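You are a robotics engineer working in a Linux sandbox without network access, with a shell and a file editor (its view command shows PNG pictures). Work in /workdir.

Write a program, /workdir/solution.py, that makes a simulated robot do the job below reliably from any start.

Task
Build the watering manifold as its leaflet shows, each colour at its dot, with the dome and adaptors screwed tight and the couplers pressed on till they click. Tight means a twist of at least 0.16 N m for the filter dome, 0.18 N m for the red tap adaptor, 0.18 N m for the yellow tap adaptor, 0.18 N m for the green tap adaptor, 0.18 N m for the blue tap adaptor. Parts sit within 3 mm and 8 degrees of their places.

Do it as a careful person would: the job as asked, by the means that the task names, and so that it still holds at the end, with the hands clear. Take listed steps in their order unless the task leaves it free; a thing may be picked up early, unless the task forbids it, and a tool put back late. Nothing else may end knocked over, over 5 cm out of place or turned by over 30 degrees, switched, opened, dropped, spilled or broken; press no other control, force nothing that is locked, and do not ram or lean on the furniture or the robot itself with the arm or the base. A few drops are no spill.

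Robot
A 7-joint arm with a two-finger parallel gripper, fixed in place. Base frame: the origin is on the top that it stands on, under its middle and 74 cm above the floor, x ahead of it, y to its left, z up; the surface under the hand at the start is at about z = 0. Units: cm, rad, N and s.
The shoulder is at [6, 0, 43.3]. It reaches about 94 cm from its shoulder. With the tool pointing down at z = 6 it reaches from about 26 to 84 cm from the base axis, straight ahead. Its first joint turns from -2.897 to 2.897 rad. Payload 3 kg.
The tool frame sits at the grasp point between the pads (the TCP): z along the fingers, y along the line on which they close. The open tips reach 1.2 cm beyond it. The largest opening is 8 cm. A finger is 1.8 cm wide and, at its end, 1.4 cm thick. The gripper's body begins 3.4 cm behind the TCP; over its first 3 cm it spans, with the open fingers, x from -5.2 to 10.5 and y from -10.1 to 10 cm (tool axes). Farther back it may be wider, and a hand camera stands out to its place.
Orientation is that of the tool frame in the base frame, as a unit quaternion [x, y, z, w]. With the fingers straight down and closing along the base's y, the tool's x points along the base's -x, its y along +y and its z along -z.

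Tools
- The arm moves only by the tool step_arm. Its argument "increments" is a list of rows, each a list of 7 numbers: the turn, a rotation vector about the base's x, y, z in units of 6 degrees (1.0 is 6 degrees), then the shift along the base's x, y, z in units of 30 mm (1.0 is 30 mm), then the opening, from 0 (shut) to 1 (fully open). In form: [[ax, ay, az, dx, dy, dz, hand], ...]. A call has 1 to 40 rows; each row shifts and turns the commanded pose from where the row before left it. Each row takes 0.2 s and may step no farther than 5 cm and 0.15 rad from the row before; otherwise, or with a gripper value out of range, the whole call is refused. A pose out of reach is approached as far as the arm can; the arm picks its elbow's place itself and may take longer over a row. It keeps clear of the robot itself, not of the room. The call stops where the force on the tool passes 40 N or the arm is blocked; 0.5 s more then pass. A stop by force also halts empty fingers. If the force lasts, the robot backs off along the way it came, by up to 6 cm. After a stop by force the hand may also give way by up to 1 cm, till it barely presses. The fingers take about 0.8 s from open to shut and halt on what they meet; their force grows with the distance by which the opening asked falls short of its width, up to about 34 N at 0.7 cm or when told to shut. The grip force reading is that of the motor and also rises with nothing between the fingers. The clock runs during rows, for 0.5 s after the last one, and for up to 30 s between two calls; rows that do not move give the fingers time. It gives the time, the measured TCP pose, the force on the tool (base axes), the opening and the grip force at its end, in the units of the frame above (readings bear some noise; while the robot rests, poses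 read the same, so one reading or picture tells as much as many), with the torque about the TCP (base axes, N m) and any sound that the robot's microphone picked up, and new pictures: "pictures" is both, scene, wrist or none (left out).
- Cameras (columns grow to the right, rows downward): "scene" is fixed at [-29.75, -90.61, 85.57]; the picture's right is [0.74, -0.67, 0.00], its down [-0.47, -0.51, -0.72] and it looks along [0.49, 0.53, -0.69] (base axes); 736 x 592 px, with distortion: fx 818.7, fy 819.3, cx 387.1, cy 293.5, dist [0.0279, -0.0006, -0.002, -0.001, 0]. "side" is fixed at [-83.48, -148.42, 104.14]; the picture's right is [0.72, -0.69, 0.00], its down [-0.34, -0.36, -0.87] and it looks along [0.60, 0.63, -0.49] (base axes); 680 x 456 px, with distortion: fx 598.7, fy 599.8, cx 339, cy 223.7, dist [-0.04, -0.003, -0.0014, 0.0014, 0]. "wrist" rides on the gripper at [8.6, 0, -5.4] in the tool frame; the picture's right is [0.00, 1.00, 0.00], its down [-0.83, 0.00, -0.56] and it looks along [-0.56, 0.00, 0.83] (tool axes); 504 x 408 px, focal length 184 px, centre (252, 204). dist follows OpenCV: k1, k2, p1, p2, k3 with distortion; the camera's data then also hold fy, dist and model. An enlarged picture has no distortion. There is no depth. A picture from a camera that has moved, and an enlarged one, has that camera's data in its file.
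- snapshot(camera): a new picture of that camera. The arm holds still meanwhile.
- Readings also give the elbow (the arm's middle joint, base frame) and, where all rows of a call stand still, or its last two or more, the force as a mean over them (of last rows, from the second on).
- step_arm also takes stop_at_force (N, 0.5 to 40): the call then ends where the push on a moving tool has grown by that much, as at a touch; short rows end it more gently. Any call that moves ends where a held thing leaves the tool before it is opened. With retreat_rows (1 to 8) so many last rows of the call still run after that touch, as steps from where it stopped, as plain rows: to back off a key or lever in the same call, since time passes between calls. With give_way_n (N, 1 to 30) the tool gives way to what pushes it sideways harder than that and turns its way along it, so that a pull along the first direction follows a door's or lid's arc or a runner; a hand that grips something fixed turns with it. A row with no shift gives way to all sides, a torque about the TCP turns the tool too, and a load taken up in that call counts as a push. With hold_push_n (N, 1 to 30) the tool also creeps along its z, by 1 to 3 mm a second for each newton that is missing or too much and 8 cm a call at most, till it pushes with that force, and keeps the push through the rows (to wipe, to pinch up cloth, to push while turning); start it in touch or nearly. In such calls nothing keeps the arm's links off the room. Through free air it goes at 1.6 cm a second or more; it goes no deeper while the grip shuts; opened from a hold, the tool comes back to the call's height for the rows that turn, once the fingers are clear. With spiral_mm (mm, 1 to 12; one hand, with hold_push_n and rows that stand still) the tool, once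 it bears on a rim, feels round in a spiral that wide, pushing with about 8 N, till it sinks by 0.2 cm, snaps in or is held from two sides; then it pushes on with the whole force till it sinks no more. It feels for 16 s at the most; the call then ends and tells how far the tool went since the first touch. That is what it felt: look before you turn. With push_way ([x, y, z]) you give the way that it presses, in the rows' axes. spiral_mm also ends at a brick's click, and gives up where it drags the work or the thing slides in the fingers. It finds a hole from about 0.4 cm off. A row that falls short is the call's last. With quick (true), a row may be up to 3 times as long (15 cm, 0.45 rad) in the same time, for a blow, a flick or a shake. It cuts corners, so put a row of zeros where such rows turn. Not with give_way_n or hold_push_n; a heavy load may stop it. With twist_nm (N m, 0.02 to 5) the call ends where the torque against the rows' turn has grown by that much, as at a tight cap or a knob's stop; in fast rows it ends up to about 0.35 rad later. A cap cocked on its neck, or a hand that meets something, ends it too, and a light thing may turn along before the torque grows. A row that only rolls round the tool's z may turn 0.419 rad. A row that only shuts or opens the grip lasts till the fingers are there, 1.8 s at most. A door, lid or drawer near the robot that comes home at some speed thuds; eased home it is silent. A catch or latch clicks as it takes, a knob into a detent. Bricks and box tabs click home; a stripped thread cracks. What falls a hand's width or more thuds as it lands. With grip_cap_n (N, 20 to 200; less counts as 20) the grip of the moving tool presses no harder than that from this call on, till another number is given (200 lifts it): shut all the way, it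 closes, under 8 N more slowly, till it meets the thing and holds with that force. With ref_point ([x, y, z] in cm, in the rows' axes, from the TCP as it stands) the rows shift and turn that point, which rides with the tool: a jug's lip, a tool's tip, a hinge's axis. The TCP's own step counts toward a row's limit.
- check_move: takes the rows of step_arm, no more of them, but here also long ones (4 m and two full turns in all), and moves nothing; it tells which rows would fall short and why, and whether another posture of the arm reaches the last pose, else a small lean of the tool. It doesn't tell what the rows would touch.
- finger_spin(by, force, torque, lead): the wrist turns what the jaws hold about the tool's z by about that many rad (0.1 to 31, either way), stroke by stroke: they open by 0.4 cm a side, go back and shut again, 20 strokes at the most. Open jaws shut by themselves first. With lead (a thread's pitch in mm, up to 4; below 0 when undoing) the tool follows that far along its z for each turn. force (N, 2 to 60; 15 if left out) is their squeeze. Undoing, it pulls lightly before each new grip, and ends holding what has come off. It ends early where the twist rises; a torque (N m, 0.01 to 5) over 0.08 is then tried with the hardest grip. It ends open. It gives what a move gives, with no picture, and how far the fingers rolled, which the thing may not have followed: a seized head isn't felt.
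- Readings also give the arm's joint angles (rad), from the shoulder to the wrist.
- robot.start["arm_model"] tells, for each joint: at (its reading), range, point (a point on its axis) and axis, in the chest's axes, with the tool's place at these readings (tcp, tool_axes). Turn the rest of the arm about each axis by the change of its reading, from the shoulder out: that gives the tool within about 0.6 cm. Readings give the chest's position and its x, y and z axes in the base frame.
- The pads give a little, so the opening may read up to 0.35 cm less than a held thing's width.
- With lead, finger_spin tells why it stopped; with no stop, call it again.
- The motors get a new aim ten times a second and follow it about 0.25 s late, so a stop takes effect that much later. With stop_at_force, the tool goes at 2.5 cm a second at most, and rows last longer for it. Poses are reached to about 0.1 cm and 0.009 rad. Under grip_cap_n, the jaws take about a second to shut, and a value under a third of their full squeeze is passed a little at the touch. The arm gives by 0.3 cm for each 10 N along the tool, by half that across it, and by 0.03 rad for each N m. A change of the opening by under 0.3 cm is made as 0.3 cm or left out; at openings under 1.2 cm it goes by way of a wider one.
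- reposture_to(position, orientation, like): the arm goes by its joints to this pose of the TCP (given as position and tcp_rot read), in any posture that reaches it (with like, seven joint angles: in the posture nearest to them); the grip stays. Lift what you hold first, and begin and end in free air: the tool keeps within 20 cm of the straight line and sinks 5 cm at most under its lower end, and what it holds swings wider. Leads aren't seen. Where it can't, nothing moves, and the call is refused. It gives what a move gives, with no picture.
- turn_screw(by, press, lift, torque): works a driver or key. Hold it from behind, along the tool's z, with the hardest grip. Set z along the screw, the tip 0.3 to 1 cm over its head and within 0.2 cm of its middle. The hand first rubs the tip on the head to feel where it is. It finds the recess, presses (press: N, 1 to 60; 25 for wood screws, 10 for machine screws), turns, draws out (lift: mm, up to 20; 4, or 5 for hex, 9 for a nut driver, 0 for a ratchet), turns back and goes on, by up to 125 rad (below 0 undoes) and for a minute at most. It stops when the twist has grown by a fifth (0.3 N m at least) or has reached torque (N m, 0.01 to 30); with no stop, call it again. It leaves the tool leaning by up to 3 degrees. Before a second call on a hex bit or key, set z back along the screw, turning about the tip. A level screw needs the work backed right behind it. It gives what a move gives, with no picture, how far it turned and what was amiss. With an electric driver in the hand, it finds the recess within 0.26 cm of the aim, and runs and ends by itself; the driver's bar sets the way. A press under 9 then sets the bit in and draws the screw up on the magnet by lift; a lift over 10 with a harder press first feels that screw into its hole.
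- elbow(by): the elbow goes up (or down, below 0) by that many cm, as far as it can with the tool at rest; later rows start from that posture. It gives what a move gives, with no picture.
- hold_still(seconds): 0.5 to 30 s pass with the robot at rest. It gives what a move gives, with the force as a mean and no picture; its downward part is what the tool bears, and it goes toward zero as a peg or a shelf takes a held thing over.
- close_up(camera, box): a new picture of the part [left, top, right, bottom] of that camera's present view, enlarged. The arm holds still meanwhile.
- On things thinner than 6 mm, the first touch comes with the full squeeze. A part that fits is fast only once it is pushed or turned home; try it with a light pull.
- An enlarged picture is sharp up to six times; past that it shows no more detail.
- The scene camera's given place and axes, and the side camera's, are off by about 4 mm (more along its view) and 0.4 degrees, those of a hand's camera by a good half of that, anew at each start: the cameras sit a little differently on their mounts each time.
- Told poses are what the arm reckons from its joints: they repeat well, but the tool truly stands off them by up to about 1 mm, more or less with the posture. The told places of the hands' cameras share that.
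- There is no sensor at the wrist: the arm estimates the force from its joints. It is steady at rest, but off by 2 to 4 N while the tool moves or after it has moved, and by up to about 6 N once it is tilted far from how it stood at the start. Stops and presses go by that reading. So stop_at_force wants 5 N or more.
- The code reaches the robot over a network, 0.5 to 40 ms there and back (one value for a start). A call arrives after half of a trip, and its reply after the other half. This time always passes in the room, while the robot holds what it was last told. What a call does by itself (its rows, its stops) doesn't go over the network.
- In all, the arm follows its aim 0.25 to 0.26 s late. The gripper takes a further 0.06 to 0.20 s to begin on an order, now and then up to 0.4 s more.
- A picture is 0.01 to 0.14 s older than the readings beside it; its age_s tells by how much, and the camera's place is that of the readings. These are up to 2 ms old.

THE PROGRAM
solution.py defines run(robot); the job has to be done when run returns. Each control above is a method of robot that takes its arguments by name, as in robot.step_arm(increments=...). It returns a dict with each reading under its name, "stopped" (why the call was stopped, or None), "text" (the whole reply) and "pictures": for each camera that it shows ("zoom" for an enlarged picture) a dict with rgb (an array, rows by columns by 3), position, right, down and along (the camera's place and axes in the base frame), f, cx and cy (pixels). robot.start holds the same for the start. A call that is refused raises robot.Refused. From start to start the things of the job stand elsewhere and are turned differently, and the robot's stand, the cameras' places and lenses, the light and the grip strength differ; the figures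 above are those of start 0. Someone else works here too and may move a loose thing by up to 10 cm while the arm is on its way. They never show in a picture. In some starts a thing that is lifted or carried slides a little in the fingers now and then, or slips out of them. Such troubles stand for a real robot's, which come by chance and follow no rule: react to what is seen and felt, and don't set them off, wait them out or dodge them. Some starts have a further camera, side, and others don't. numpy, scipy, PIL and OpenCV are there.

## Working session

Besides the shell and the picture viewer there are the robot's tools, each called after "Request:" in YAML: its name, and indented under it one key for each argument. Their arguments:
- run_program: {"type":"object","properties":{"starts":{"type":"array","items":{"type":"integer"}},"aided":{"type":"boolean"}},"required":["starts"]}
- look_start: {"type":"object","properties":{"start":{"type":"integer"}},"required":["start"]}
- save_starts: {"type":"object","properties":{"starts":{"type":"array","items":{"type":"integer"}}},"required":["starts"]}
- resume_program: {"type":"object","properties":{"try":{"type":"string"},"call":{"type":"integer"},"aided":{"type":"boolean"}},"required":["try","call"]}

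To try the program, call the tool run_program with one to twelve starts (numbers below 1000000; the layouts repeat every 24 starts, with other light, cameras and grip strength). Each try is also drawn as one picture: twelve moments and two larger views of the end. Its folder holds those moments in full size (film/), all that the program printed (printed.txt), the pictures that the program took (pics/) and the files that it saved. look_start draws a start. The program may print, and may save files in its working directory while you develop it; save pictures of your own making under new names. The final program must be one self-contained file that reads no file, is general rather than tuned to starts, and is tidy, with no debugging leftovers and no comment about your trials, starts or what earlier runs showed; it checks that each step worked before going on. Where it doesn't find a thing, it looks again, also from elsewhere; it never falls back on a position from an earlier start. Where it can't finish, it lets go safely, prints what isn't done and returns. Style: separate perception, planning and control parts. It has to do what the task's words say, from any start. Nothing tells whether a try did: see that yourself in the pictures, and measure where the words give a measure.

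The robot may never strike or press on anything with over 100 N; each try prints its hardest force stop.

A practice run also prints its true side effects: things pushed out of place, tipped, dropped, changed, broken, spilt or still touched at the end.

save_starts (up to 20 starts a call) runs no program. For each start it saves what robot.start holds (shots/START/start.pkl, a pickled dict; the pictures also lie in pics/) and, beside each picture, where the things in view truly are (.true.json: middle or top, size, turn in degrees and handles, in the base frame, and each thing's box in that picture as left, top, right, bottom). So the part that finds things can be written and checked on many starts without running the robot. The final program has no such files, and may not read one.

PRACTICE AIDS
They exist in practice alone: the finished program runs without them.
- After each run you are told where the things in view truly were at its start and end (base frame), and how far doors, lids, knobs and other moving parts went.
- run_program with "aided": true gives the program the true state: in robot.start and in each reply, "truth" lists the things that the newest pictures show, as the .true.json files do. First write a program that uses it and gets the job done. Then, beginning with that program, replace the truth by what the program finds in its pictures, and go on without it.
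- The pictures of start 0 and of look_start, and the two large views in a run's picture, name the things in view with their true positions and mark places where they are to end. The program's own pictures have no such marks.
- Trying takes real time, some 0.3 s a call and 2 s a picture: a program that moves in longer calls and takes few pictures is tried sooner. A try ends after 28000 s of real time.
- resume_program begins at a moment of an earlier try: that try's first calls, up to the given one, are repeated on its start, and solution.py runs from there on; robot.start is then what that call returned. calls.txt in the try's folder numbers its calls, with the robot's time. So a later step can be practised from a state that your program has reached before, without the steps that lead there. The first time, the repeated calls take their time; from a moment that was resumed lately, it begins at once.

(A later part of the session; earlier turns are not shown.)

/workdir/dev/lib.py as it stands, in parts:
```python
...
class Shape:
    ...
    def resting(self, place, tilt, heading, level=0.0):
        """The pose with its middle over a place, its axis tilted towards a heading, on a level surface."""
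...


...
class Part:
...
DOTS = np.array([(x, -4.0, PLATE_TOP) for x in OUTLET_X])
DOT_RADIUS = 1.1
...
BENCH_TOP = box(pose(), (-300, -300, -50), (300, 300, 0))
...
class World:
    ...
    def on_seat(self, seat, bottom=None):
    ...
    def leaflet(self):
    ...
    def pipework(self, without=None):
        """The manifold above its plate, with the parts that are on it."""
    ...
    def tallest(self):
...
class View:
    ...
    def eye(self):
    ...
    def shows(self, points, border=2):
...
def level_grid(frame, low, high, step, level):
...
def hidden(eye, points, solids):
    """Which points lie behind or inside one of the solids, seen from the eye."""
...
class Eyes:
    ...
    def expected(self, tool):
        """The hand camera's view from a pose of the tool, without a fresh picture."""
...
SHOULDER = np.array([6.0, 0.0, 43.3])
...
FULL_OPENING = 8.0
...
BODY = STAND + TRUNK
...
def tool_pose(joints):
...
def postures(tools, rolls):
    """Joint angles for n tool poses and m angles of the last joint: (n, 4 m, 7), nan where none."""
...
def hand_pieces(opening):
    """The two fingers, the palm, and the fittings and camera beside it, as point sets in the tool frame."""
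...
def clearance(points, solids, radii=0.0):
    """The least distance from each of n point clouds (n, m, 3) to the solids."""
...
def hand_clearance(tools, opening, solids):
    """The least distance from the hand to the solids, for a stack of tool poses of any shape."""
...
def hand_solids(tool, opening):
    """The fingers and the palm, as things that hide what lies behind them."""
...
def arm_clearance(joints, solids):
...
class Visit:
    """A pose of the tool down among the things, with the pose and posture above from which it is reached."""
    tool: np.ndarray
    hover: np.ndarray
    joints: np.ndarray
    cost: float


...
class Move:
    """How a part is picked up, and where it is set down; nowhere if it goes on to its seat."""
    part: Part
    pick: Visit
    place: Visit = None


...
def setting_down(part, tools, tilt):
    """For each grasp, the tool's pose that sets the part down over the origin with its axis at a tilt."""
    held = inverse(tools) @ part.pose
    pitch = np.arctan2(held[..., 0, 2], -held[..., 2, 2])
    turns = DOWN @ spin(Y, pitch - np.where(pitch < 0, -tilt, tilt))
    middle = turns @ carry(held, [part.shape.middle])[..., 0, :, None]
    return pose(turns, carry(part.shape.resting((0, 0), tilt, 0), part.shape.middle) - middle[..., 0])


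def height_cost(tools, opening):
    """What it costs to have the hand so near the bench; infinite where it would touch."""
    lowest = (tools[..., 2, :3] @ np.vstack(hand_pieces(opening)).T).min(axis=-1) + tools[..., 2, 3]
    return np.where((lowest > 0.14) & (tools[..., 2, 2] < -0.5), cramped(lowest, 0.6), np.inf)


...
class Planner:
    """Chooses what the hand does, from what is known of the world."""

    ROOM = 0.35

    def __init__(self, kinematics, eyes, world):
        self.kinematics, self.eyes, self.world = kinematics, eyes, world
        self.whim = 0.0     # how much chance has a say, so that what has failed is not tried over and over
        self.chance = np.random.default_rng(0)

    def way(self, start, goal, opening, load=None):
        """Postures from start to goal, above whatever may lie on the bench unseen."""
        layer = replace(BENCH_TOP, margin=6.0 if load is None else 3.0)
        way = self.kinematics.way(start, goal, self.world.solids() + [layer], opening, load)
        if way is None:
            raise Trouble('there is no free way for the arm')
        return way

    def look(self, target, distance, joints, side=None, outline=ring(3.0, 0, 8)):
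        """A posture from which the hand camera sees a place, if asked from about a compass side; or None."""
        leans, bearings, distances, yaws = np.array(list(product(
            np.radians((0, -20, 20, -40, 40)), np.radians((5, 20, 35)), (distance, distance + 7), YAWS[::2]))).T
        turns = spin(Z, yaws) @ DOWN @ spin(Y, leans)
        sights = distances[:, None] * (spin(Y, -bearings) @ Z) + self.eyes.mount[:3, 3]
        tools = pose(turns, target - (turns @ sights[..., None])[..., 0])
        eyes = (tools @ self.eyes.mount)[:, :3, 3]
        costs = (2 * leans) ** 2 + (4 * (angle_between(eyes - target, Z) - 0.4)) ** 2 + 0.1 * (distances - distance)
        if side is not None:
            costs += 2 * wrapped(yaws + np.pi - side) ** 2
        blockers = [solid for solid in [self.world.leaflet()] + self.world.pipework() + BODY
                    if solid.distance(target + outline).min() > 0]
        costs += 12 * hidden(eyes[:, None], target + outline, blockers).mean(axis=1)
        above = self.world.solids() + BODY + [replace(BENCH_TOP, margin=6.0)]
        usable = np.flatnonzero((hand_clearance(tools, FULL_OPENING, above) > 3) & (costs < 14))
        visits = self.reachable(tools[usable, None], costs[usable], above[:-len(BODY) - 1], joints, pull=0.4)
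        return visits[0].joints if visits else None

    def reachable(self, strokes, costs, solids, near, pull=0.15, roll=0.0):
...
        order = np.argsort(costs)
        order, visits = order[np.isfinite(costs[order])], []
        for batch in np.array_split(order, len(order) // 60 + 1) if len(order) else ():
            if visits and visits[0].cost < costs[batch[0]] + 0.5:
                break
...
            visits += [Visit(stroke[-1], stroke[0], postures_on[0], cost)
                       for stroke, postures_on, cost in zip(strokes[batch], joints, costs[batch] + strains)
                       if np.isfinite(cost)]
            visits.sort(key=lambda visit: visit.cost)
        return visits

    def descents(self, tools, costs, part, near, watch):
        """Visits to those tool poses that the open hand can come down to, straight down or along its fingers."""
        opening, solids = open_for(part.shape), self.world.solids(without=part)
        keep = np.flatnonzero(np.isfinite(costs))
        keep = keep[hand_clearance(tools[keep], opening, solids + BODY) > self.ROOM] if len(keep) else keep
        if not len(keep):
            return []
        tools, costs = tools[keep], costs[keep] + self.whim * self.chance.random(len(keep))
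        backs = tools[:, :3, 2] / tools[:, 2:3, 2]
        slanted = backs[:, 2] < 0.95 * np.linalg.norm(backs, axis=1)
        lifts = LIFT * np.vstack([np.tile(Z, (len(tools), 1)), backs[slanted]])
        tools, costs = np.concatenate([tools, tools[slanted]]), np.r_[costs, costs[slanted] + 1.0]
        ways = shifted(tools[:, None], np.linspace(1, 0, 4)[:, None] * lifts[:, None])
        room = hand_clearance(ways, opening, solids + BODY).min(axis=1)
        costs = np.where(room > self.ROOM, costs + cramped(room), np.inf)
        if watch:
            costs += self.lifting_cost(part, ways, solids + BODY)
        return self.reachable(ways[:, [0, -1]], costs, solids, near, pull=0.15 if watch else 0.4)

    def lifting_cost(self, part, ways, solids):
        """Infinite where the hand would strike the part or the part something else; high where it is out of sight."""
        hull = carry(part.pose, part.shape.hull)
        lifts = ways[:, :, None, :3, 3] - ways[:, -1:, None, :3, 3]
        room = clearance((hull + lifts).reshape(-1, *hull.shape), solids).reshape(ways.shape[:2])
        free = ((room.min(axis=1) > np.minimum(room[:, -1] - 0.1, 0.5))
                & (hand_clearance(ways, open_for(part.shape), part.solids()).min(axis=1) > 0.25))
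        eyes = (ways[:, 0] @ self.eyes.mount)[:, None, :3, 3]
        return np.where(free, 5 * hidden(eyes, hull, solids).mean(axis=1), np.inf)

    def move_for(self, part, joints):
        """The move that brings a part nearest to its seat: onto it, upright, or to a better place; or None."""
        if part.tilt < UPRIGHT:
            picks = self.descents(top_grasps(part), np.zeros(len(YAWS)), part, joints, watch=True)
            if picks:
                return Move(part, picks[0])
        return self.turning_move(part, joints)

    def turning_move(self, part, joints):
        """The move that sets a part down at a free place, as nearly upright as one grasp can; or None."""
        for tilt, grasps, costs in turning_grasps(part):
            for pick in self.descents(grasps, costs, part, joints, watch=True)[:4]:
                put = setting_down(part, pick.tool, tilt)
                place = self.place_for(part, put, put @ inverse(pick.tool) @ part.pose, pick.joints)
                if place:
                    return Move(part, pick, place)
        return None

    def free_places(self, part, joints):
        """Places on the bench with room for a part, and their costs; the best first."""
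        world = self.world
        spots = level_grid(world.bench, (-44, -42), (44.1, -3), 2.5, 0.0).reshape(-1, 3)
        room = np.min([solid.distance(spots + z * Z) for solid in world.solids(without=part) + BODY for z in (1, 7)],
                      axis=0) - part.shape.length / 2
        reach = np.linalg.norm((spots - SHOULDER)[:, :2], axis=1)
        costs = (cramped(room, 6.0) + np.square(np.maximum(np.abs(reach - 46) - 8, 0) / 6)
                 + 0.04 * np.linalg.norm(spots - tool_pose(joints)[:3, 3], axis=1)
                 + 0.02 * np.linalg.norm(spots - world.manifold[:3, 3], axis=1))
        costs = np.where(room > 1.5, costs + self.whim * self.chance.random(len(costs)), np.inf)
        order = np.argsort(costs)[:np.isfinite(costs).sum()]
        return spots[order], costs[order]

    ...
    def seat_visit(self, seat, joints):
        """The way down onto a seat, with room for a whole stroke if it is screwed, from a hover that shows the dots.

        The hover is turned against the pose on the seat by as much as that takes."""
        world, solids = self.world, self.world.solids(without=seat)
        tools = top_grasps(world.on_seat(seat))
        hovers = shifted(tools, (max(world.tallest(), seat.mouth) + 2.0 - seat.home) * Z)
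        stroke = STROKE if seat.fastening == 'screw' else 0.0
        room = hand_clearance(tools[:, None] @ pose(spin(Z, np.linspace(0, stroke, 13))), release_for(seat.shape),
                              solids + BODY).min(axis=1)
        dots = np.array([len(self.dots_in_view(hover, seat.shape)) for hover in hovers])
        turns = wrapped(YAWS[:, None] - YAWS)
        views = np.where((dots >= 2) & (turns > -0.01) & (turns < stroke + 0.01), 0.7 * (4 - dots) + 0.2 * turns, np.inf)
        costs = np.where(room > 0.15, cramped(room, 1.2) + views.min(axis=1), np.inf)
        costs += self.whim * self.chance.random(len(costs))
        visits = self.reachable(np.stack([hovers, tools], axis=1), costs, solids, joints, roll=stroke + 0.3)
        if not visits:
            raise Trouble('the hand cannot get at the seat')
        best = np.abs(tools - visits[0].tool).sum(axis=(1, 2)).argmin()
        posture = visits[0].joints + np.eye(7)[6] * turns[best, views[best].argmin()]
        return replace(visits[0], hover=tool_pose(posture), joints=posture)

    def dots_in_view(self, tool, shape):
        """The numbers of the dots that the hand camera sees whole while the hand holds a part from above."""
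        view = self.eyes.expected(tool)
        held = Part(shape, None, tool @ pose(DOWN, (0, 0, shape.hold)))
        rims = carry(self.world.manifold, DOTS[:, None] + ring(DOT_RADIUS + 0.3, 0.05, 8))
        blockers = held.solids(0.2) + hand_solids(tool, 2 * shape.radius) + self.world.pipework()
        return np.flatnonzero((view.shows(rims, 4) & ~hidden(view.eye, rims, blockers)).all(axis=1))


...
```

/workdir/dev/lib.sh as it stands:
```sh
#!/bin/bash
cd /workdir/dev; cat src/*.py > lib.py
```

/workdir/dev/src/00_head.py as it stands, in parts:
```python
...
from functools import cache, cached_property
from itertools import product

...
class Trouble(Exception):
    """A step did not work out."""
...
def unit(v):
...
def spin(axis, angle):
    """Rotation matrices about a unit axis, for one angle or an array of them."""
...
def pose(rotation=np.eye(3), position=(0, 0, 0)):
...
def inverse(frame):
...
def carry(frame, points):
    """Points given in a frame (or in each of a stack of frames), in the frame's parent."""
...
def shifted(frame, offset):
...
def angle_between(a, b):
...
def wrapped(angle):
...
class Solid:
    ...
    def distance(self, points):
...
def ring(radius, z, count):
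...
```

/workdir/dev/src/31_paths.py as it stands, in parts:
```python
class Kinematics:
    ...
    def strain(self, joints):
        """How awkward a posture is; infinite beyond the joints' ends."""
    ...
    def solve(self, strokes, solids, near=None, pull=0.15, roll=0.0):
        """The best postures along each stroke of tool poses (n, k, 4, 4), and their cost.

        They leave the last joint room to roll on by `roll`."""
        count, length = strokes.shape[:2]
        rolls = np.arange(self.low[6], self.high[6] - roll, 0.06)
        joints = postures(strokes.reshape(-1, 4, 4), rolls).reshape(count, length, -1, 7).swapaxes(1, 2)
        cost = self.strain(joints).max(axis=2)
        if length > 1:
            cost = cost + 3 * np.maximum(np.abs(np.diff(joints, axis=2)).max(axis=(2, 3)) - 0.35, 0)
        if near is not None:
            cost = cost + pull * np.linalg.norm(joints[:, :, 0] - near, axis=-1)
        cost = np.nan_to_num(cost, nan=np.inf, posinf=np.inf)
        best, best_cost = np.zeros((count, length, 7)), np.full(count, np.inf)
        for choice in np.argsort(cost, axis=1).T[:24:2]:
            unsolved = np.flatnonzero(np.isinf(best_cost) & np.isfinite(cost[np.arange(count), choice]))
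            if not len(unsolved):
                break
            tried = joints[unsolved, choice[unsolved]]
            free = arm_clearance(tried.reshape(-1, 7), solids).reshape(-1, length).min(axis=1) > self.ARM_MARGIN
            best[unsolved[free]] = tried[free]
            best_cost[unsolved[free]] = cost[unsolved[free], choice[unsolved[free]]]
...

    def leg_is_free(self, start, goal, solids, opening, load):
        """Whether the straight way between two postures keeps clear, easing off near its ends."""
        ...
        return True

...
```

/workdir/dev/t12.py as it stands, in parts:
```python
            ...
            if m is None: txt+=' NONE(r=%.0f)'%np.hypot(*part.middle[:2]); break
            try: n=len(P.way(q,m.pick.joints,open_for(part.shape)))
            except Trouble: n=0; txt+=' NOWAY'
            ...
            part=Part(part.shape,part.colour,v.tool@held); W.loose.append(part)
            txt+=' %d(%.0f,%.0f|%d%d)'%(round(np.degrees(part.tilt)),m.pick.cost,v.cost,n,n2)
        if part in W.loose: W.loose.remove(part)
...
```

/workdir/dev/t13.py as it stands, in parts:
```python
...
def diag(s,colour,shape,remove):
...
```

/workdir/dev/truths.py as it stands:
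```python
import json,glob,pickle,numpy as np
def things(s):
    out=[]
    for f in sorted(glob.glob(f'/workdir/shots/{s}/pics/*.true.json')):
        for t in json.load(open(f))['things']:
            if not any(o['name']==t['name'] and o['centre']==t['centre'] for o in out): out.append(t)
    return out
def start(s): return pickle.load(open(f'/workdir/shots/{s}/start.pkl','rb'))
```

```bash
cd /workdir/dev; cat > src/32_plans.py <<'E'
# ======================================================================================
# Planning: grasps
# ======================================================================================

DOWN = np.diag([-1.0, 1.0, -1.0])
YAWS = np.radians(np.arange(0, 360, 15))
PAD_CENTRE = 0.32       # beyond the TCP
LIFT = 6.5              # of the hand over the pose in which it grasps or lets go
UPRIGHT = 0.12          # a part that is tilted less stands upright
STROKE = np.pi / 2      # of the hand as it screws


@dataclass
class Grasps:
    """Tool poses that take hold of a part, with what each costs and the opening that they need."""
    tools: np.ndarray
    costs: np.ndarray
    opening: float
    tilt: float = None      # of the part's axis when it is set down; None if it is set down as it lay


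def open_for(shape):
    return 2 * shape.radius + 2.0


def release_for(shape):
    return 2 * shape.radius + 0.9


def cramped(room, enough=2.0):
    return 3 * np.square(1 - np.minimum(room, enough) / enough)


def height_cost(tools, opening):
    """What it costs to have the hand so near the bench; infinite where it would touch."""
    lowest = (tools[..., 2, :3] @ np.vstack(hand_pieces(opening)).T).min(axis=-1) + tools[..., 2, 3]
    return np.where((lowest > 0.14) & (tools[..., 2, 2] < -0.5), cramped(lowest, 0.6), np.inf)


def grasp_cost(part, tools, opening):
    """What it costs to have the open hand so near the part and the bench, and so far from plumb."""
    costs = height_cost(tools, opening) + 2 * (1 + tools[..., 2, 2]) + 6 * tools[..., 2, 1] ** 2
    room = hand_clearance(tools[np.isfinite(costs)], opening, part.solids())
    costs[np.isfinite(costs)] += np.where(room > 0.25, cramped(room, 0.8), np.inf)
    return costs


def best_of_rows(tools, costs):
    best = np.arange(len(tools)), costs.argmin(axis=1)
    return tools[best], costs[best]


def top_grasps(part):
    tools = pose(spin(Z, YAWS) @ DOWN, carry(part.pose, (0, 0, part.shape.hold)))
    return Grasps(tools, np.zeros(len(tools)), open_for(part.shape))


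def pads_on_barrel(part, turns):
    """Tool poses (turns, places, 4, 4) with the pads on a part's barrel, and a cost for being off its middle."""
    bottom, top = part.shape.barrel
    rim = min(0.7, (top - bottom) / 2)
    heights = np.linspace(bottom + rim, top - rim, int((top - bottom) / 0.6) + 1)
    heights, rises = np.array(list(product(np.r_[heights, top - rim + np.array([0.25, 0.5])], (0, 0.2, 0.4, 0.55)))).T
    pads = heights[:, None] * part.axis + rises[:, None] * Z
    off = np.linalg.norm(pads - np.clip(pads @ part.axis, bottom + rim, top - rim)[:, None] * part.axis, axis=-1)
    pads = part.pose[:3, 3] + pads[off < 0.62]
    return pose(turns[:, None], pads - PAD_CENTRE * turns[:, None, :, 2]), 3 * off[off < 0.62] ** 2


def setting_down(part, tools, tilt):
    """For each grasp, the tool's pose that sets the part down over the origin with its axis at a tilt."""
    if tilt is None:
        return shifted(tools, -part.middle * (1, 1, 0) - carry(part.pose, part.shape.hull)[:, 2].min() * Z)
    held = inverse(tools) @ part.pose
    pitch = np.arctan2(held[..., 0, 2], -held[..., 2, 2])
    turns = DOWN @ spin(Y, pitch - np.where(pitch < 0, -tilt, tilt))
    middle = turns @ carry(held, [part.shape.middle])[..., 0, :, None]
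    return pose(turns, carry(part.shape.resting((0, 0), tilt, 0), part.shape.middle) - middle[..., 0])


def side_grasps(part):
    """Grasps square across the barrel, for each tilt at which they can set the part down, the most upright first."""
    turns = part.pose[:3, :3] @ np.array([spin(Z, roll) @ DOWN @ spin(Y, pitch) for roll, pitch in product(
        np.radians(np.arange(0, 360, 10)), np.radians(np.arange(-180, 180, 9)))])
    tools, costs = pads_on_barrel(part, turns[(turns[:, 2, 2] < -0.5) & (np.abs(turns[:, 2, 1]) < 0.4)])
    opening = open_for(part.shape)
    costs = costs + grasp_cost(part, tools, opening)
    for tilt in np.radians(part.shape.rests):
        puts = setting_down(part, tools, tilt)
        grasps = Grasps(*best_of_rows(tools, costs + height_cost(puts, opening) + 2 * (1 + puts[..., 2, 2])), opening, tilt)
        if tilt < part.tilt + 0.8 and np.isfinite(grasps.costs).any():
            yield grasps


def skew_grasps(part):
    """Grasps askew or off centre, the mildest first. They may turn the part, and only serve to get it out of a corner."""
    yaws, pitches, rolls = np.radians(list(product(range(0, 360, 10), range(-54, 55, 18), (-11, 0, 11)))).T
    turns = spin(Z, yaws) @ DOWN @ spin(Y, pitches) @ spin(X, rolls)
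    skews = np.arcsin(np.abs(turns[:, :, 1] @ part.axis))
    narrow = open_for(part.shape)
    for least, most, opening in ((0, 0.4, narrow), (0, 0.4, narrow + 2), (0.4, 0.8, narrow + 1), (0.8, 2.0, narrow + 3)):
        chosen, opening = (skews >= least) & (skews < most), min(opening, FULL_OPENING)
        if not chosen.any():
            continue
        tools, costs = pads_on_barrel(part, turns[chosen])
        tools, costs = best_of_rows(tools, costs + 0.3 * np.linalg.norm(tools[..., :3, 3] - part.middle, axis=-1)
                                    + height_cost(tools, opening))
        asides = np.array([-1, 0, 1]) * (opening - narrow) / 2
        tools = tools[:, None] @ pose(position=asides[:, None] * Y)
        costs = (costs + 3 * skews[chosen])[:, None] + 0.5 * np.abs(asides) + grasp_cost(part, tools, opening)
        yield Grasps(tools.reshape(-1, 4, 4), costs.ravel(), opening)


def next_grasps(part):
    """A few unlike tool poses that would bring a part on."""
    if part.tilt < UPRIGHT:
        return top_grasps(part).tools[::8]
    grasps = next(side_grasps(part), None) or next(skew_grasps(part))
    sides = [np.where((grasps.tools[:, 2, 0] > 0) == camera_up, grasps.costs, np.inf) for camera_up in (True, False)]
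    return grasps.tools[[side.argmin() for side in sides]]


# ======================================================================================
# Planning: looks, moves of parts, and the way onto a seat
# ======================================================================================

@dataclass
class Visit:
    """A pose of the tool down among the things, with the pose and posture above from which it is reached."""
    tool: np.ndarray
    hover: np.ndarray
    joints: np.ndarray
    cost: float


@dataclass
class Move:
    """How a part is picked up, and where it is set down; nowhere if it goes on to its seat."""
    part: Part
    opening: float
    pick: Visit
    place: Visit = None


class Planner:
    """Chooses what the hand does, from what is known of the world."""

    ROOM = 0.35

    def __init__(self, kinematics, eyes, world):
        self.kinematics, self.eyes, self.world = kinematics, eyes, world
        self.whim = 0.0     # how much say chance has, so that what has failed is not tried over and over
        self.chance = np.random.default_rng(0)

    def whims(self, count):
        return self.whim * self.chance.random(count)

    def way(self, start, goal, opening, load=None):
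        """Postures from start to goal, above whatever may lie on the bench unseen."""
        layer = replace(BENCH_TOP, margin=6.0 if load is None else 3.0)
        way = self.kinematics.way(start, goal, self.world.solids(), layer, opening, load)
        if way is None:
            raise Trouble('there is no free way for the arm')
        return way

    def reachable(self, strokes, costs, solids, near, pull=0.15, roll=0.0):
        """Visits for those strokes of tool poses, from hover to goal, that the arm can make; the best first."""
        order, visits = np.argsort(costs)[:np.isfinite(costs).sum()], []
        for start in range(0, len(order), 60):
            batch = order[start:start + 60]
            if visits and visits[0].cost < costs[batch[0]] + 0.5:
                break
            joints, strains = self.kinematics.solve(strokes[batch], solids, near, pull, roll)
            visits += [Visit(stroke[-1], stroke[0], postures_along[0], cost) for stroke, postures_along, cost
                       in zip(strokes[batch], joints, costs[batch] + strains) if np.isfinite(cost)]
            visits.sort(key=lambda visit: visit.cost)
        return visits

    def look(self, target, distance, joints, side=None, outline=ring(3.0, 0, 8)):
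        """A posture from which the hand camera sees a place, if asked from about a compass side; or None."""
        leans, bearings, distances, yaws = np.array(list(product(
            np.radians((0, -20, 20, -40, 40)), np.radians((5, 20, 35)), (distance, distance + 7), YAWS[::2]))).T
        turns = spin(Z, yaws) @ DOWN @ spin(Y, leans)
        sights = distances[:, None] * (spin(Y, -bearings) @ Z) + self.eyes.mount[:3, 3]
        tools = pose(turns, target - (turns @ sights[..., None])[..., 0])
        eyes = (tools @ self.eyes.mount)[:, :3, 3]
        costs = (2 * leans) ** 2 + (4 * (angle_between(eyes - target, Z) - 0.4)) ** 2 + 0.1 * (distances - distance)
        if side is not None:
            costs += 2 * wrapped(yaws + np.pi - side) ** 2
        solids = self.world.solids()
        blockers = [solid for solid in [self.world.leaflet()] + self.world.pipework() + BODY
                    if solid.distance(target + outline).min() > 0]
        costs += 12 * hidden(eyes[:, None], target + outline, blockers).mean(axis=1)
        room = hand_clearance(tools, FULL_OPENING, solids + BODY + [replace(BENCH_TOP, margin=6.0)])
        visits = self.reachable(tools[:, None], np.where((room > 3) & (costs < 14), costs, np.inf), solids, joints, 0.4)
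        return visits[0].joints if visits else None

    def descents(self, grasps, part, near, picking):
        """Visits to those tool poses that the open hand can come down to, straight down or along its fingers."""
        solids = self.world.solids(without=part)
        keep = np.flatnonzero(np.isfinite(grasps.costs))
        keep = keep[hand_clearance(grasps.tools[keep], grasps.opening, solids + BODY) > self.ROOM]
        tools, costs = grasps.tools[keep], grasps.costs[keep] + self.whims(len(keep))
        backs = tools[:, :3, 2] / tools[:, 2:3, 2]
        slanted = np.linalg.norm(backs, axis=1) > 1.04
        lifts = LIFT * np.vstack([np.tile(Z, (len(tools), 1)), backs[slanted]])
        tools, costs = np.concatenate([tools, tools[slanted]]), np.r_[costs, costs[slanted] + 1.0]
        ways = shifted(tools[:, None], np.linspace(1, 0, 5)[:, None] * lifts[:, None])
        room = hand_clearance(ways, grasps.opening, solids + BODY).min(axis=1)
        costs = np.where(room > self.ROOM, costs + cramped(room), np.inf)
        if picking:
            costs += self.lifting_cost(part, ways, grasps.opening, solids + BODY)
        return self.reachable(ways[:, [0, -1]], costs, solids, near, pull=0.15 if picking else 0.4)

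    def lifting_cost(self, part, ways, opening, solids):
        """Infinite where the hand would strike the part or the part something else; high where it is out of sight."""
        hull = carry(part.pose, part.shape.hull)
        lifts = ways[:, :, None, :3, 3] - ways[:, -1:, None, :3, 3]
        room = clearance((hull + lifts).reshape(-1, *hull.shape), solids).reshape(ways.shape[:2])
        free = ((room.min(axis=1) > np.minimum(room[:, -1] - 0.1, 0.5))
                & (hand_clearance(ways[:, :-1], opening, part.solids()).min(axis=1) > 0.25))
        eyes = (ways[:, 0] @ self.eyes.mount)[:, None, :3, 3]
        return np.where(free, 5 * hidden(eyes, hull, solids).mean(axis=1), np.inf)

    def move_for(self, part, joints):
        """The move that brings a part nearest to its seat: onto it, upright, or to a better place; or None."""
        if part.tilt < UPRIGHT:
            grasps = top_grasps(part)
            picks = self.descents(grasps, part, joints, picking=True)
            if picks:
                return Move(part, grasps.opening, picks[0])
        return self.move_aside(part, joints)

    def move_aside(self, part, joints, away_from=None):
        """The move that sets a part down at a free place, as nearly upright as one grasp can; or None."""
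        for grasps in chain(side_grasps(part), skew_grasps(part)):
            for pick in self.descents(grasps, part, joints, picking=True)[:2]:
                place = self.place_for(part, grasps, pick, away_from)
                if place:
                    return Move(part, grasps.opening, pick, place)
        return None

    def free_places(self, part, joints, away_from):
        """Places on the bench with room for a part, and their costs; the best first."""
        world = self.world
        spots = level_grid(world.bench, (-44, -42), (44.1, -3), 2.5, 0.0).reshape(-1, 3)
        room = np.min([solid.distance(spots + z * Z) for solid in world.solids(without=part) + BODY for z in (1, 7)],
                      axis=0) - part.shape.length / 2
        reach = np.linalg.norm((spots - SHOULDER)[:, :2], axis=1)
        costs = (cramped(room, 6.0) + np.square(np.maximum(np.abs(reach - 46) - 8, 0) / 6) + self.whims(len(spots))
                 + 0.04 * np.linalg.norm(spots - tool_pose(joints)[:3, 3], axis=1)
                 + 0.02 * np.linalg.norm(spots - world.manifold[:3, 3], axis=1))
        usable = (room > 1.5) & (away_from is None or np.linalg.norm(spots - away_from, axis=1) > 18)
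        order = np.argsort(np.where(usable, costs, np.inf))[:usable.sum()]
        return spots[order], costs[order]

    def place_for(self, part, grasps, pick, away_from=None):
        """A visit that sets a part down where its next grasp is easy, or None."""
        put = setting_down(part, pick.tool, grasps.tilt)
        onward = next_grasps(replace(part, pose=put @ inverse(pick.tool) @ part.pose))
        spots, costs = self.free_places(part, pick.joints, away_from)
        for batch in (slice(0, 24, 3), slice(24, 96, 8), slice(96, None, 16)):
            frames = pose(spin(Z, YAWS), spots[batch, None]).reshape(-1, 4, 4)
            prospects = np.minimum(self.prospects(frames[:, None] @ onward, part), 12 if batch.stop is None else np.inf)
            places = Grasps(frames @ put, np.repeat(costs[batch], len(YAWS)) + prospects, grasps.opening)
            visits = self.descents(places, part, pick.joints, picking=False)
            if visits:
                return visits[0]
        return None

    def prospects(self, tools, part):
        """For each row of tool poses, the cost of the easiest."""
        flat, solids = tools.reshape(-1, 4, 4), self.world.solids(without=part)
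        room = hand_clearance(flat, open_for(part.shape), solids + BODY)
        costs = np.where(room > 1.2, cramped(room, 3.0), np.inf)
        costs[room > 1.2] += 1.5 * self.kinematics.solve(flat[room > 1.2, None], solids)[1]
        return costs.reshape(tools.shape[:2]).min(axis=1)

    def seat_visit(self, seat, joints):
        """The way down onto a seat, with room for a whole stroke if it is screwed, from a hover that shows the dots.

        The hover is turned against the pose on the seat by as much as that takes."""
        world, solids = self.world, self.world.solids(without=seat)
        tools = top_grasps(world.on_seat(seat)).tools
        hovers = shifted(tools, (max(world.tallest(), seat.mouth) + 2.0 - seat.home) * Z)
        stroke = STROKE if seat.fastening == 'screw' else 0.0
        room = hand_clearance(tools[:, None] @ pose(spin(Z, np.linspace(0, stroke, 13))), release_for(seat.shape),
                              solids + BODY).min(axis=1)
        dots = np.array([len(self.dots_in_view(hover, seat.shape)) for hover in hovers])
        turns = wrapped(YAWS[:, None] - YAWS)
        views = np.where((dots >= 2) & (turns > -0.01) & (turns < stroke + 0.01), 0.7 * (4 - dots) + 0.2 * turns, np.inf)
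        costs = np.where(room > 0.15, cramped(room, 1.2) + views.min(axis=1), np.inf) + self.whims(len(tools))
        visits = self.reachable(np.stack([hovers, tools], axis=1), costs, solids, joints, roll=stroke + 0.3)
        if not visits:
            raise Trouble('the hand cannot get at the seat')
        best = np.abs(tools - visits[0].tool).sum(axis=(1, 2)).argmin()
        posture = visits[0].joints + np.eye(7)[6] * turns[best, views[best].argmin()]
        return replace(visits[0], hover=tool_pose(posture), joints=posture)

    def dots_in_view(self, tool, shape):
        """The numbers of the dots that the hand camera sees whole while the hand holds a part from above."""
        view = self.eyes.expected(tool)
        held = Part(shape, None, tool @ pose(DOWN, (0, 0, shape.hold)))
        rims = carry(self.world.manifold, DOTS[:, None] + ring(DOT_RADIUS + 0.3, 0.05, 8))
        blockers = held.solids(0.2) + hand_solids(tool, 2 * shape.radius) + self.world.pipework()
        return np.flatnonzero((view.shows(rims, 4) & ~hidden(view.eye, rims, blockers)).all(axis=1))


E
python3 - <<'E'
p='/workdir/dev/src/00_head.py'; s=open(p).read()
s=s.replace("from itertools import product","from itertools import chain, product"); open(p,'w').write(s)
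p='/workdir/dev/src/31_paths.py'; s=open(p).read()
s=s.replace("joints = postures(strokes.reshape(-1, 4, 4), rolls).reshape(count, length, -1, 7).swapaxes(1, 2)","joints = postures(strokes.reshape(-1, 4, 4), rolls).reshape(count, length, 4 * len(rolls), 7).swapaxes(1, 2)")
a=s.index("    def leg_is_free")
s=s[:a]+'''    def leg_is_free(self, start, goal, solids, layer, opening, load):
        """Whether the straight way between two postures keeps clear, easing off near its ends."""
        joints = np.linspace(start, goal, int(np.abs(goal - start).max() / 0.03) + 3)
        tools = tool_pose(joints)
        from_start, to_goal = (np.linalg.norm(tools[:, :3, 3] - end[:3, 3], axis=1) for end in tools[[0, -1]])

        def keeps(gap, wanted, rise=0.15):
            eased = np.minimum(gap[0] + rise * from_start, gap[-1] + rise * to_goal) - 0.25
            return (gap >= np.minimum(wanted, eased)).all()

        return (keeps(hand_clearance(tools, opening, [layer]), 1.0, 0.05) and keeps(arm_clearance(joints, solids), 1.5)
                and keeps(hand_clearance(tools, opening, solids + BODY), 2.0)
                and (load is None or keeps(clearance(carry(tools, load), solids + BODY + [layer]), 2.0)))

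    def raised(self, joints, height, solids, inward=0.0):
        """A posture near the given one with the tool at a height, and drawn in towards the shoulder."""
        tool = tool_pose(joints)
        outward = (tool[:3, 3] - SHOULDER) * (1, 1, 0)
        radius = np.linalg.norm(outward)
        goal = shifted(tool, max(height - tool[2, 3], 0) * Z + inward * (38 - radius) * unit(outward))
        found, cost = self.solve(goal[None, None], solids, near=joints, pull=3.0)
        return found[0, 0] if np.isfinite(cost[0]) else None

    def way(self, start, goal, solids, layer, opening, load=None):
        """Postures that lead from start to goal, as low as the things on the bench allow; or None."""
        def free(a, b):
            return self.leg_is_free(a, b, solids, layer, opening, load)

        def roomy(joints):
            return (joints is not None and np.isfinite(self.strain(joints))
                    and hand_clearance(tool_pose(joints), opening, solids + BODY + [layer]) > 1.0
                    and arm_clearance(joints[None], solids)[0] > self.ARM_MARGIN)

        if free(start, goal):
            return [goal]
        trees = [[start]], [[goal]]
        for side, via in self.vias(start, goal, solids):
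            if not roomy(via):
                continue
            branches = sorted(trees[side], key=lambda branch: self.length(branch + [via]))
            branch = next((branch + [via] for branch in branches[:5] if free(branch[-1], via)), None)
            if branch is None:
                continue
            trees[side].append(branch)
            for way in sorted((branch + other[::-1] for other in trees[1 - side]), key=self.length)[:5]:
                if free(via, way[len(branch)]):
                    return way[::1 - 2 * side][1:]
        return None

    def vias(self, start, goal, solids):
        """Postures to go by, each with the end (0 or 1) that it is tried from: above the ends, then anywhere."""
        for height, inward in product((12, 16, 21, 27, 34, 42), (0.0, 0.6)):
            yield from enumerate(self.raised(end, height, solids, inward) for end in (start, goal))
            yield 0, self.raised((start + goal) / 2, height, solids, inward)
        chance = np.random.default_rng(0)
        for count in range(400):
            via = start + chance.uniform(-0.1, 1.1, 7) * (goal - start) + chance.normal(0, 0.15 + count / 800, 7)
            yield count % 2, via

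    @staticmethod
    def length(way):
        return np.linalg.norm(np.diff(way, axis=0), axis=1).sum()


'''
open(p,'w').write(s)
p='/workdir/dev/t12.py'; s=open(p).read()
s=s.replace("P.way(q,m.pick.joints,open_for(part.shape))","P.way(q,m.pick.joints,m.opening)")
s=s.replace("txt+=' %d(%.0f","sk=np.degrees(np.arcsin(abs(held[1,2]))); txt+=(' SKEW%.0f/%.1f'%(sk,m.opening) if sk>1 or m.opening>open_for(part.shape) else '')+' %d(%.0f")
open(p,'w').write(s)
E
./lib.sh; (python3 t12.py 0 1 2 3 4 5 6 > o1.txt 2>&1 &) ; timeout 560 python3 t12.py 7 8 9 10 11 12 13 > o2.txt 2>&1; cat o1.txt o2.txt
```

```text
0 tmax 1.4 fs: in(2,1); fd: 0(7,3|33) in(0,1); o1fi: in(0,1); o2fi: in(0,1); o3fi: in(0,1); o4fi: in(0,1); rta: 0(4,3|23) in(0,1); yta: 0(2,2|32) in(0,1); gta: 0(7,3|43) in(0,1); bta: 0(3,3|32) in(0,1); rhc: in(0,0); yhc: 0(7,2|33) in(0,0); ghc: 90(0,2|11) 0(3,2|32) in(0,0); bhc: 0(6,2|42) in(0,0)
1 tmax 3.6 fs: in(2,0); fd: 90(0,1|31) 0(1,2|22) in(0,0); o1fi: in(0,1); o2fi: 0(1,2|21) in(0,1); o3fi: in(0,1); o4fi: in(0,1); rta: 90(1,2|31) 0(2,2|42) in(0,1); yta: 0(7,3|24) in(0,1); gta: SKEW22/5.2 90(8,2|32) 0(2,2|42) in(0,1); bta: 0(6,2|23) in(0,1); rhc: 0(3,2|34) in(0,0); yhc: 0(5,2|22) in(0,0); ghc: 90(0,2|11) 0(3,2|32) in(0,0); bhc: 0(3,2|23) in(0,0)
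2 tmax 5.4 fs: in(1,0); fd: 0(2,3|32) in(1,0); o1fi: in(0,1); o2fi: SKEW0/6.2 0(3,3|44) in(0,1); o3fi: in(0,1); o4fi: in(0,1); rta: 90(5,3|21) 0(3,2|33) in(1,1); yta: 90(1,2|11) 0(3,3|42) in(0,0); gta: 90(2,3|21) 0(3,2|33) in(0,1); bta: 0(6,3|32) in(0,1); rhc: 0(3,2|22) in(0,0); yhc: 90(0,1|21) 0(3,2|32) in(0,0); ghc: 0(4,2|22) in(0,0); bhc: 90(1,1|31) 0(3,2|32) in(0,0)
3 tmax 1.4 fs: in(0,0); fd: 90(0,1|21) 0(1,2|32) in(0,1); o1fi: in(2,2); o2fi: in(1,2); o3fi: in(1,2); o4fi: 0(1,1|21) in(0,1); rta: in(2,4); yta: 90(3,2|23) 0(2,2|22) in(0,2); gta: 0(5,3|33) in(0,2); blue tap adaptor:absent; rhc: 90(1,3|21) 0(3,2|32) in(0,1); yhc: 90(3,3|34) 0(2,2|22) in(0,3); ghc: 90(1,2|31) 0(3,3|23) in(0,3); bhc: 90(2,2|31) 0(3,2|43) in(0,3)
4 tmax 1.6 fs: in(0,0); fd: 0(2,2|23) in(0,1); o1fi: in(1,2); o2fi: in(2,1); o3fi: in(1,1); o4fi: in(0,2); rta: 0(4,2|22) in(0,3); yta: 0(4,3|12) in(0,1); gta: 0(2,2|32) in(0,1); bta: in(1,2); rhc: 90(4,3|13) 0(3,2|43) in(0,0); yhc: 90(3,2|33) 0(3,3|33) in(0,0); ghc: SKEW47/8.0 90(5,2|11) 0(3,2|32) in(0,3); bhc: 90(2,2|11) 0(3,2|33) in(0,3)
5 tmax 1.7 fs: in(0,0); fd: 90(0,3|31) 0(1,2|22) in(0,1); o1fi: in(3,1); o2fi: 0(3,3|32) in(0,1); o3fi: in(0,1); o4fi: in(0,1); rta: 0(3,2|24) in(0,2); yta: 90(0,1|11) 0(2,2|33) in(0,1); gta: in(0,1); bta: 90(4,2|21) 0(2,2|33) in(0,1); rhc: SKEW22/5.0 90(7,3|23) 0(3,2|22) in(0,1); yhc: 90(1,1|11) 0(3,2|33) in(0,0); ghc: 0(8,3|23) in(0,0); bhc: 0(3,2|22) in(0,1)
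7 tmax 1.9 fs: in(1,0); fd: 90(1,2|31) 0(2,3|41) in(0,0); o1fi: in(1,1); o2fi: in(1,1); o3fi: in(0,1); o4fi: in(0,1); rta: 0(3,3|22) in(0,1); yta: 0(4,3|23) in(0,0); gta: 90(2,3|21) 0(2,2|22) in(0,1); bta: 0(5,3|22) in(0,1); rhc: 0(3,2|23) in(0,0); yhc: 0(3,2|32) in(0,0); ghc: 0(3,2|12) in(0,0); bhc: SKEW12/5.0 90(4,1|32) 0(3,2|22) in(0,0)
8 tmax 3.8 fs: in(1,0); fd: 90(1,2|32) 0(2,2|32) in(0,0); o1fi: in(0,1); o2fi: 0(1,2|11) in(0,1); o3fi: 0(2,3|22) in(0,1); o4fi: in(0,1); rta: 90(2,3|21) 0(2,2|42) in(0,1); yta: SKEW19/5.2 90(5,3|23) 0(2,2|22) in(0,1); gta: SKEW19/5.2 90(3,2|31) 0(3,2|22) in(0,1); bta: 0(2,2|22) in(1,1); rhc: 0(4,3|32) in(0,0); yhc: 0(3,2|43) in(0,0); ghc: 0(3,2|32) in(0,0); bhc: in(0,0)
9 tmax 2.3 fs: in(1,1); fd: 90(1,4|33) 0(2,2|22) in(0,1); o1fi: in(0,1); o2fi: 0(2,3|32) in(0,1); o3fi: in(0,1); o4fi: in(0,1); rta: 0(4,3|32) in(0,1); yta: 90(3,2|11) 0(2,2|42) in(0,1); gta: SKEW63/8.0 90(6,2|22) 0(2,2|32) in(0,1); bta: 90(1,2|31) 0(2,2|32) in(0,1); rhc: in(0,0); yhc: 0(6,2|32) in(0,0); ghc: in(0,0); bhc: in(0,0)
10 tmax 1.6 fs: in(0,0); fd: 0(2,3|32) in(0,1); o1fi: in(0,1); o2fi: in(2,1); o3fi: in(0,1); o4fi: in(0,1); rta: 90(2,2|21) 0(2,2|42) in(0,3); yta: 0(8,2|12) in(0,1); gta: 0(3,2|23) in(0,1); bta: 0(2,2|34) in(0,1); rhc: 0(4,3|22) in(0,0); yhc: in(1,0); ghc: 0(6,3|22) in(0,0); bhc: 90(2,2|23) 0(3,2|43) in(0,0)
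11 tmax 1.6 fs: in(0,0); fd: in(0,0); o1fi: in(2,1); o2fi: in(0,1); o3fi: in(2,2); o4fi: in(2,2); rta: 90(0,2|21) 0(2,2|22) in(0,3); yta: 90(3,2|21) 0(2,2|33) in(0,1); gta: 0(2,2|33) in(0,2); bta: 90(1,2|21) 0(2,2|23) in(0,2); rhc: SKEW10/5.0 90(5,2|21) 0(3,2|12) in(0,1); yhc: 90(2,2|21) 0(3,2|12) in(0,3); ghc: 90(1,2|21) 0(3,2|33) in(0,4); bhc: 0(3,3|22) in(0,4)
12 tmax 1.4 fs: in(0,0); fd: 0(2,2|32) in(0,0); o1fi: in(0,1); o2fi: in(1,1); o3fi: in(0,1); o4fi: in(0,1); rta: 0(2,2|23) in(0,2); yta: 90(0,1|11) 0(2,2|32) in(0,1); gta: 90(0,2|21) 0(2,2|32) in(0,1); bta: in(0,1); rhc: 90(3,2|21) 0(3,2|43) in(0,0); yhc: 90(1,1|11) 0(3,2|42) in(0,0); ghc: 90(1,2|21) 0(3,2|32) in(0,0); bhc: in(2,0)
13 tmax 1.6 fs: in(2,0); fd: 90(1,2|21) 0(2,2|32) in(0,0); o1fi: in(0,1); o2fi: 71(2,6|23) 0(3,2|42) in(0,1); o3fi: in(0,1); o4fi: in(0,1); rta: 90(2,3|22) 0(2,2|43) in(0,1); yta: 90(2,3|32) 0(2,2|42) in(0,0); gta: SKEW43/6.2 90(6,2|21) 0(2,2|23) in(0,1); bta: 90(2,2|11) 0(3,2|22) in(0,1); rhc: 0(6,2|23) in(0,0); yhc: 90(1,1|21) 0(3,2|33) in(0,0); ghc: in(0,0); bhc: 0(3,2|22) in(0,0)
```

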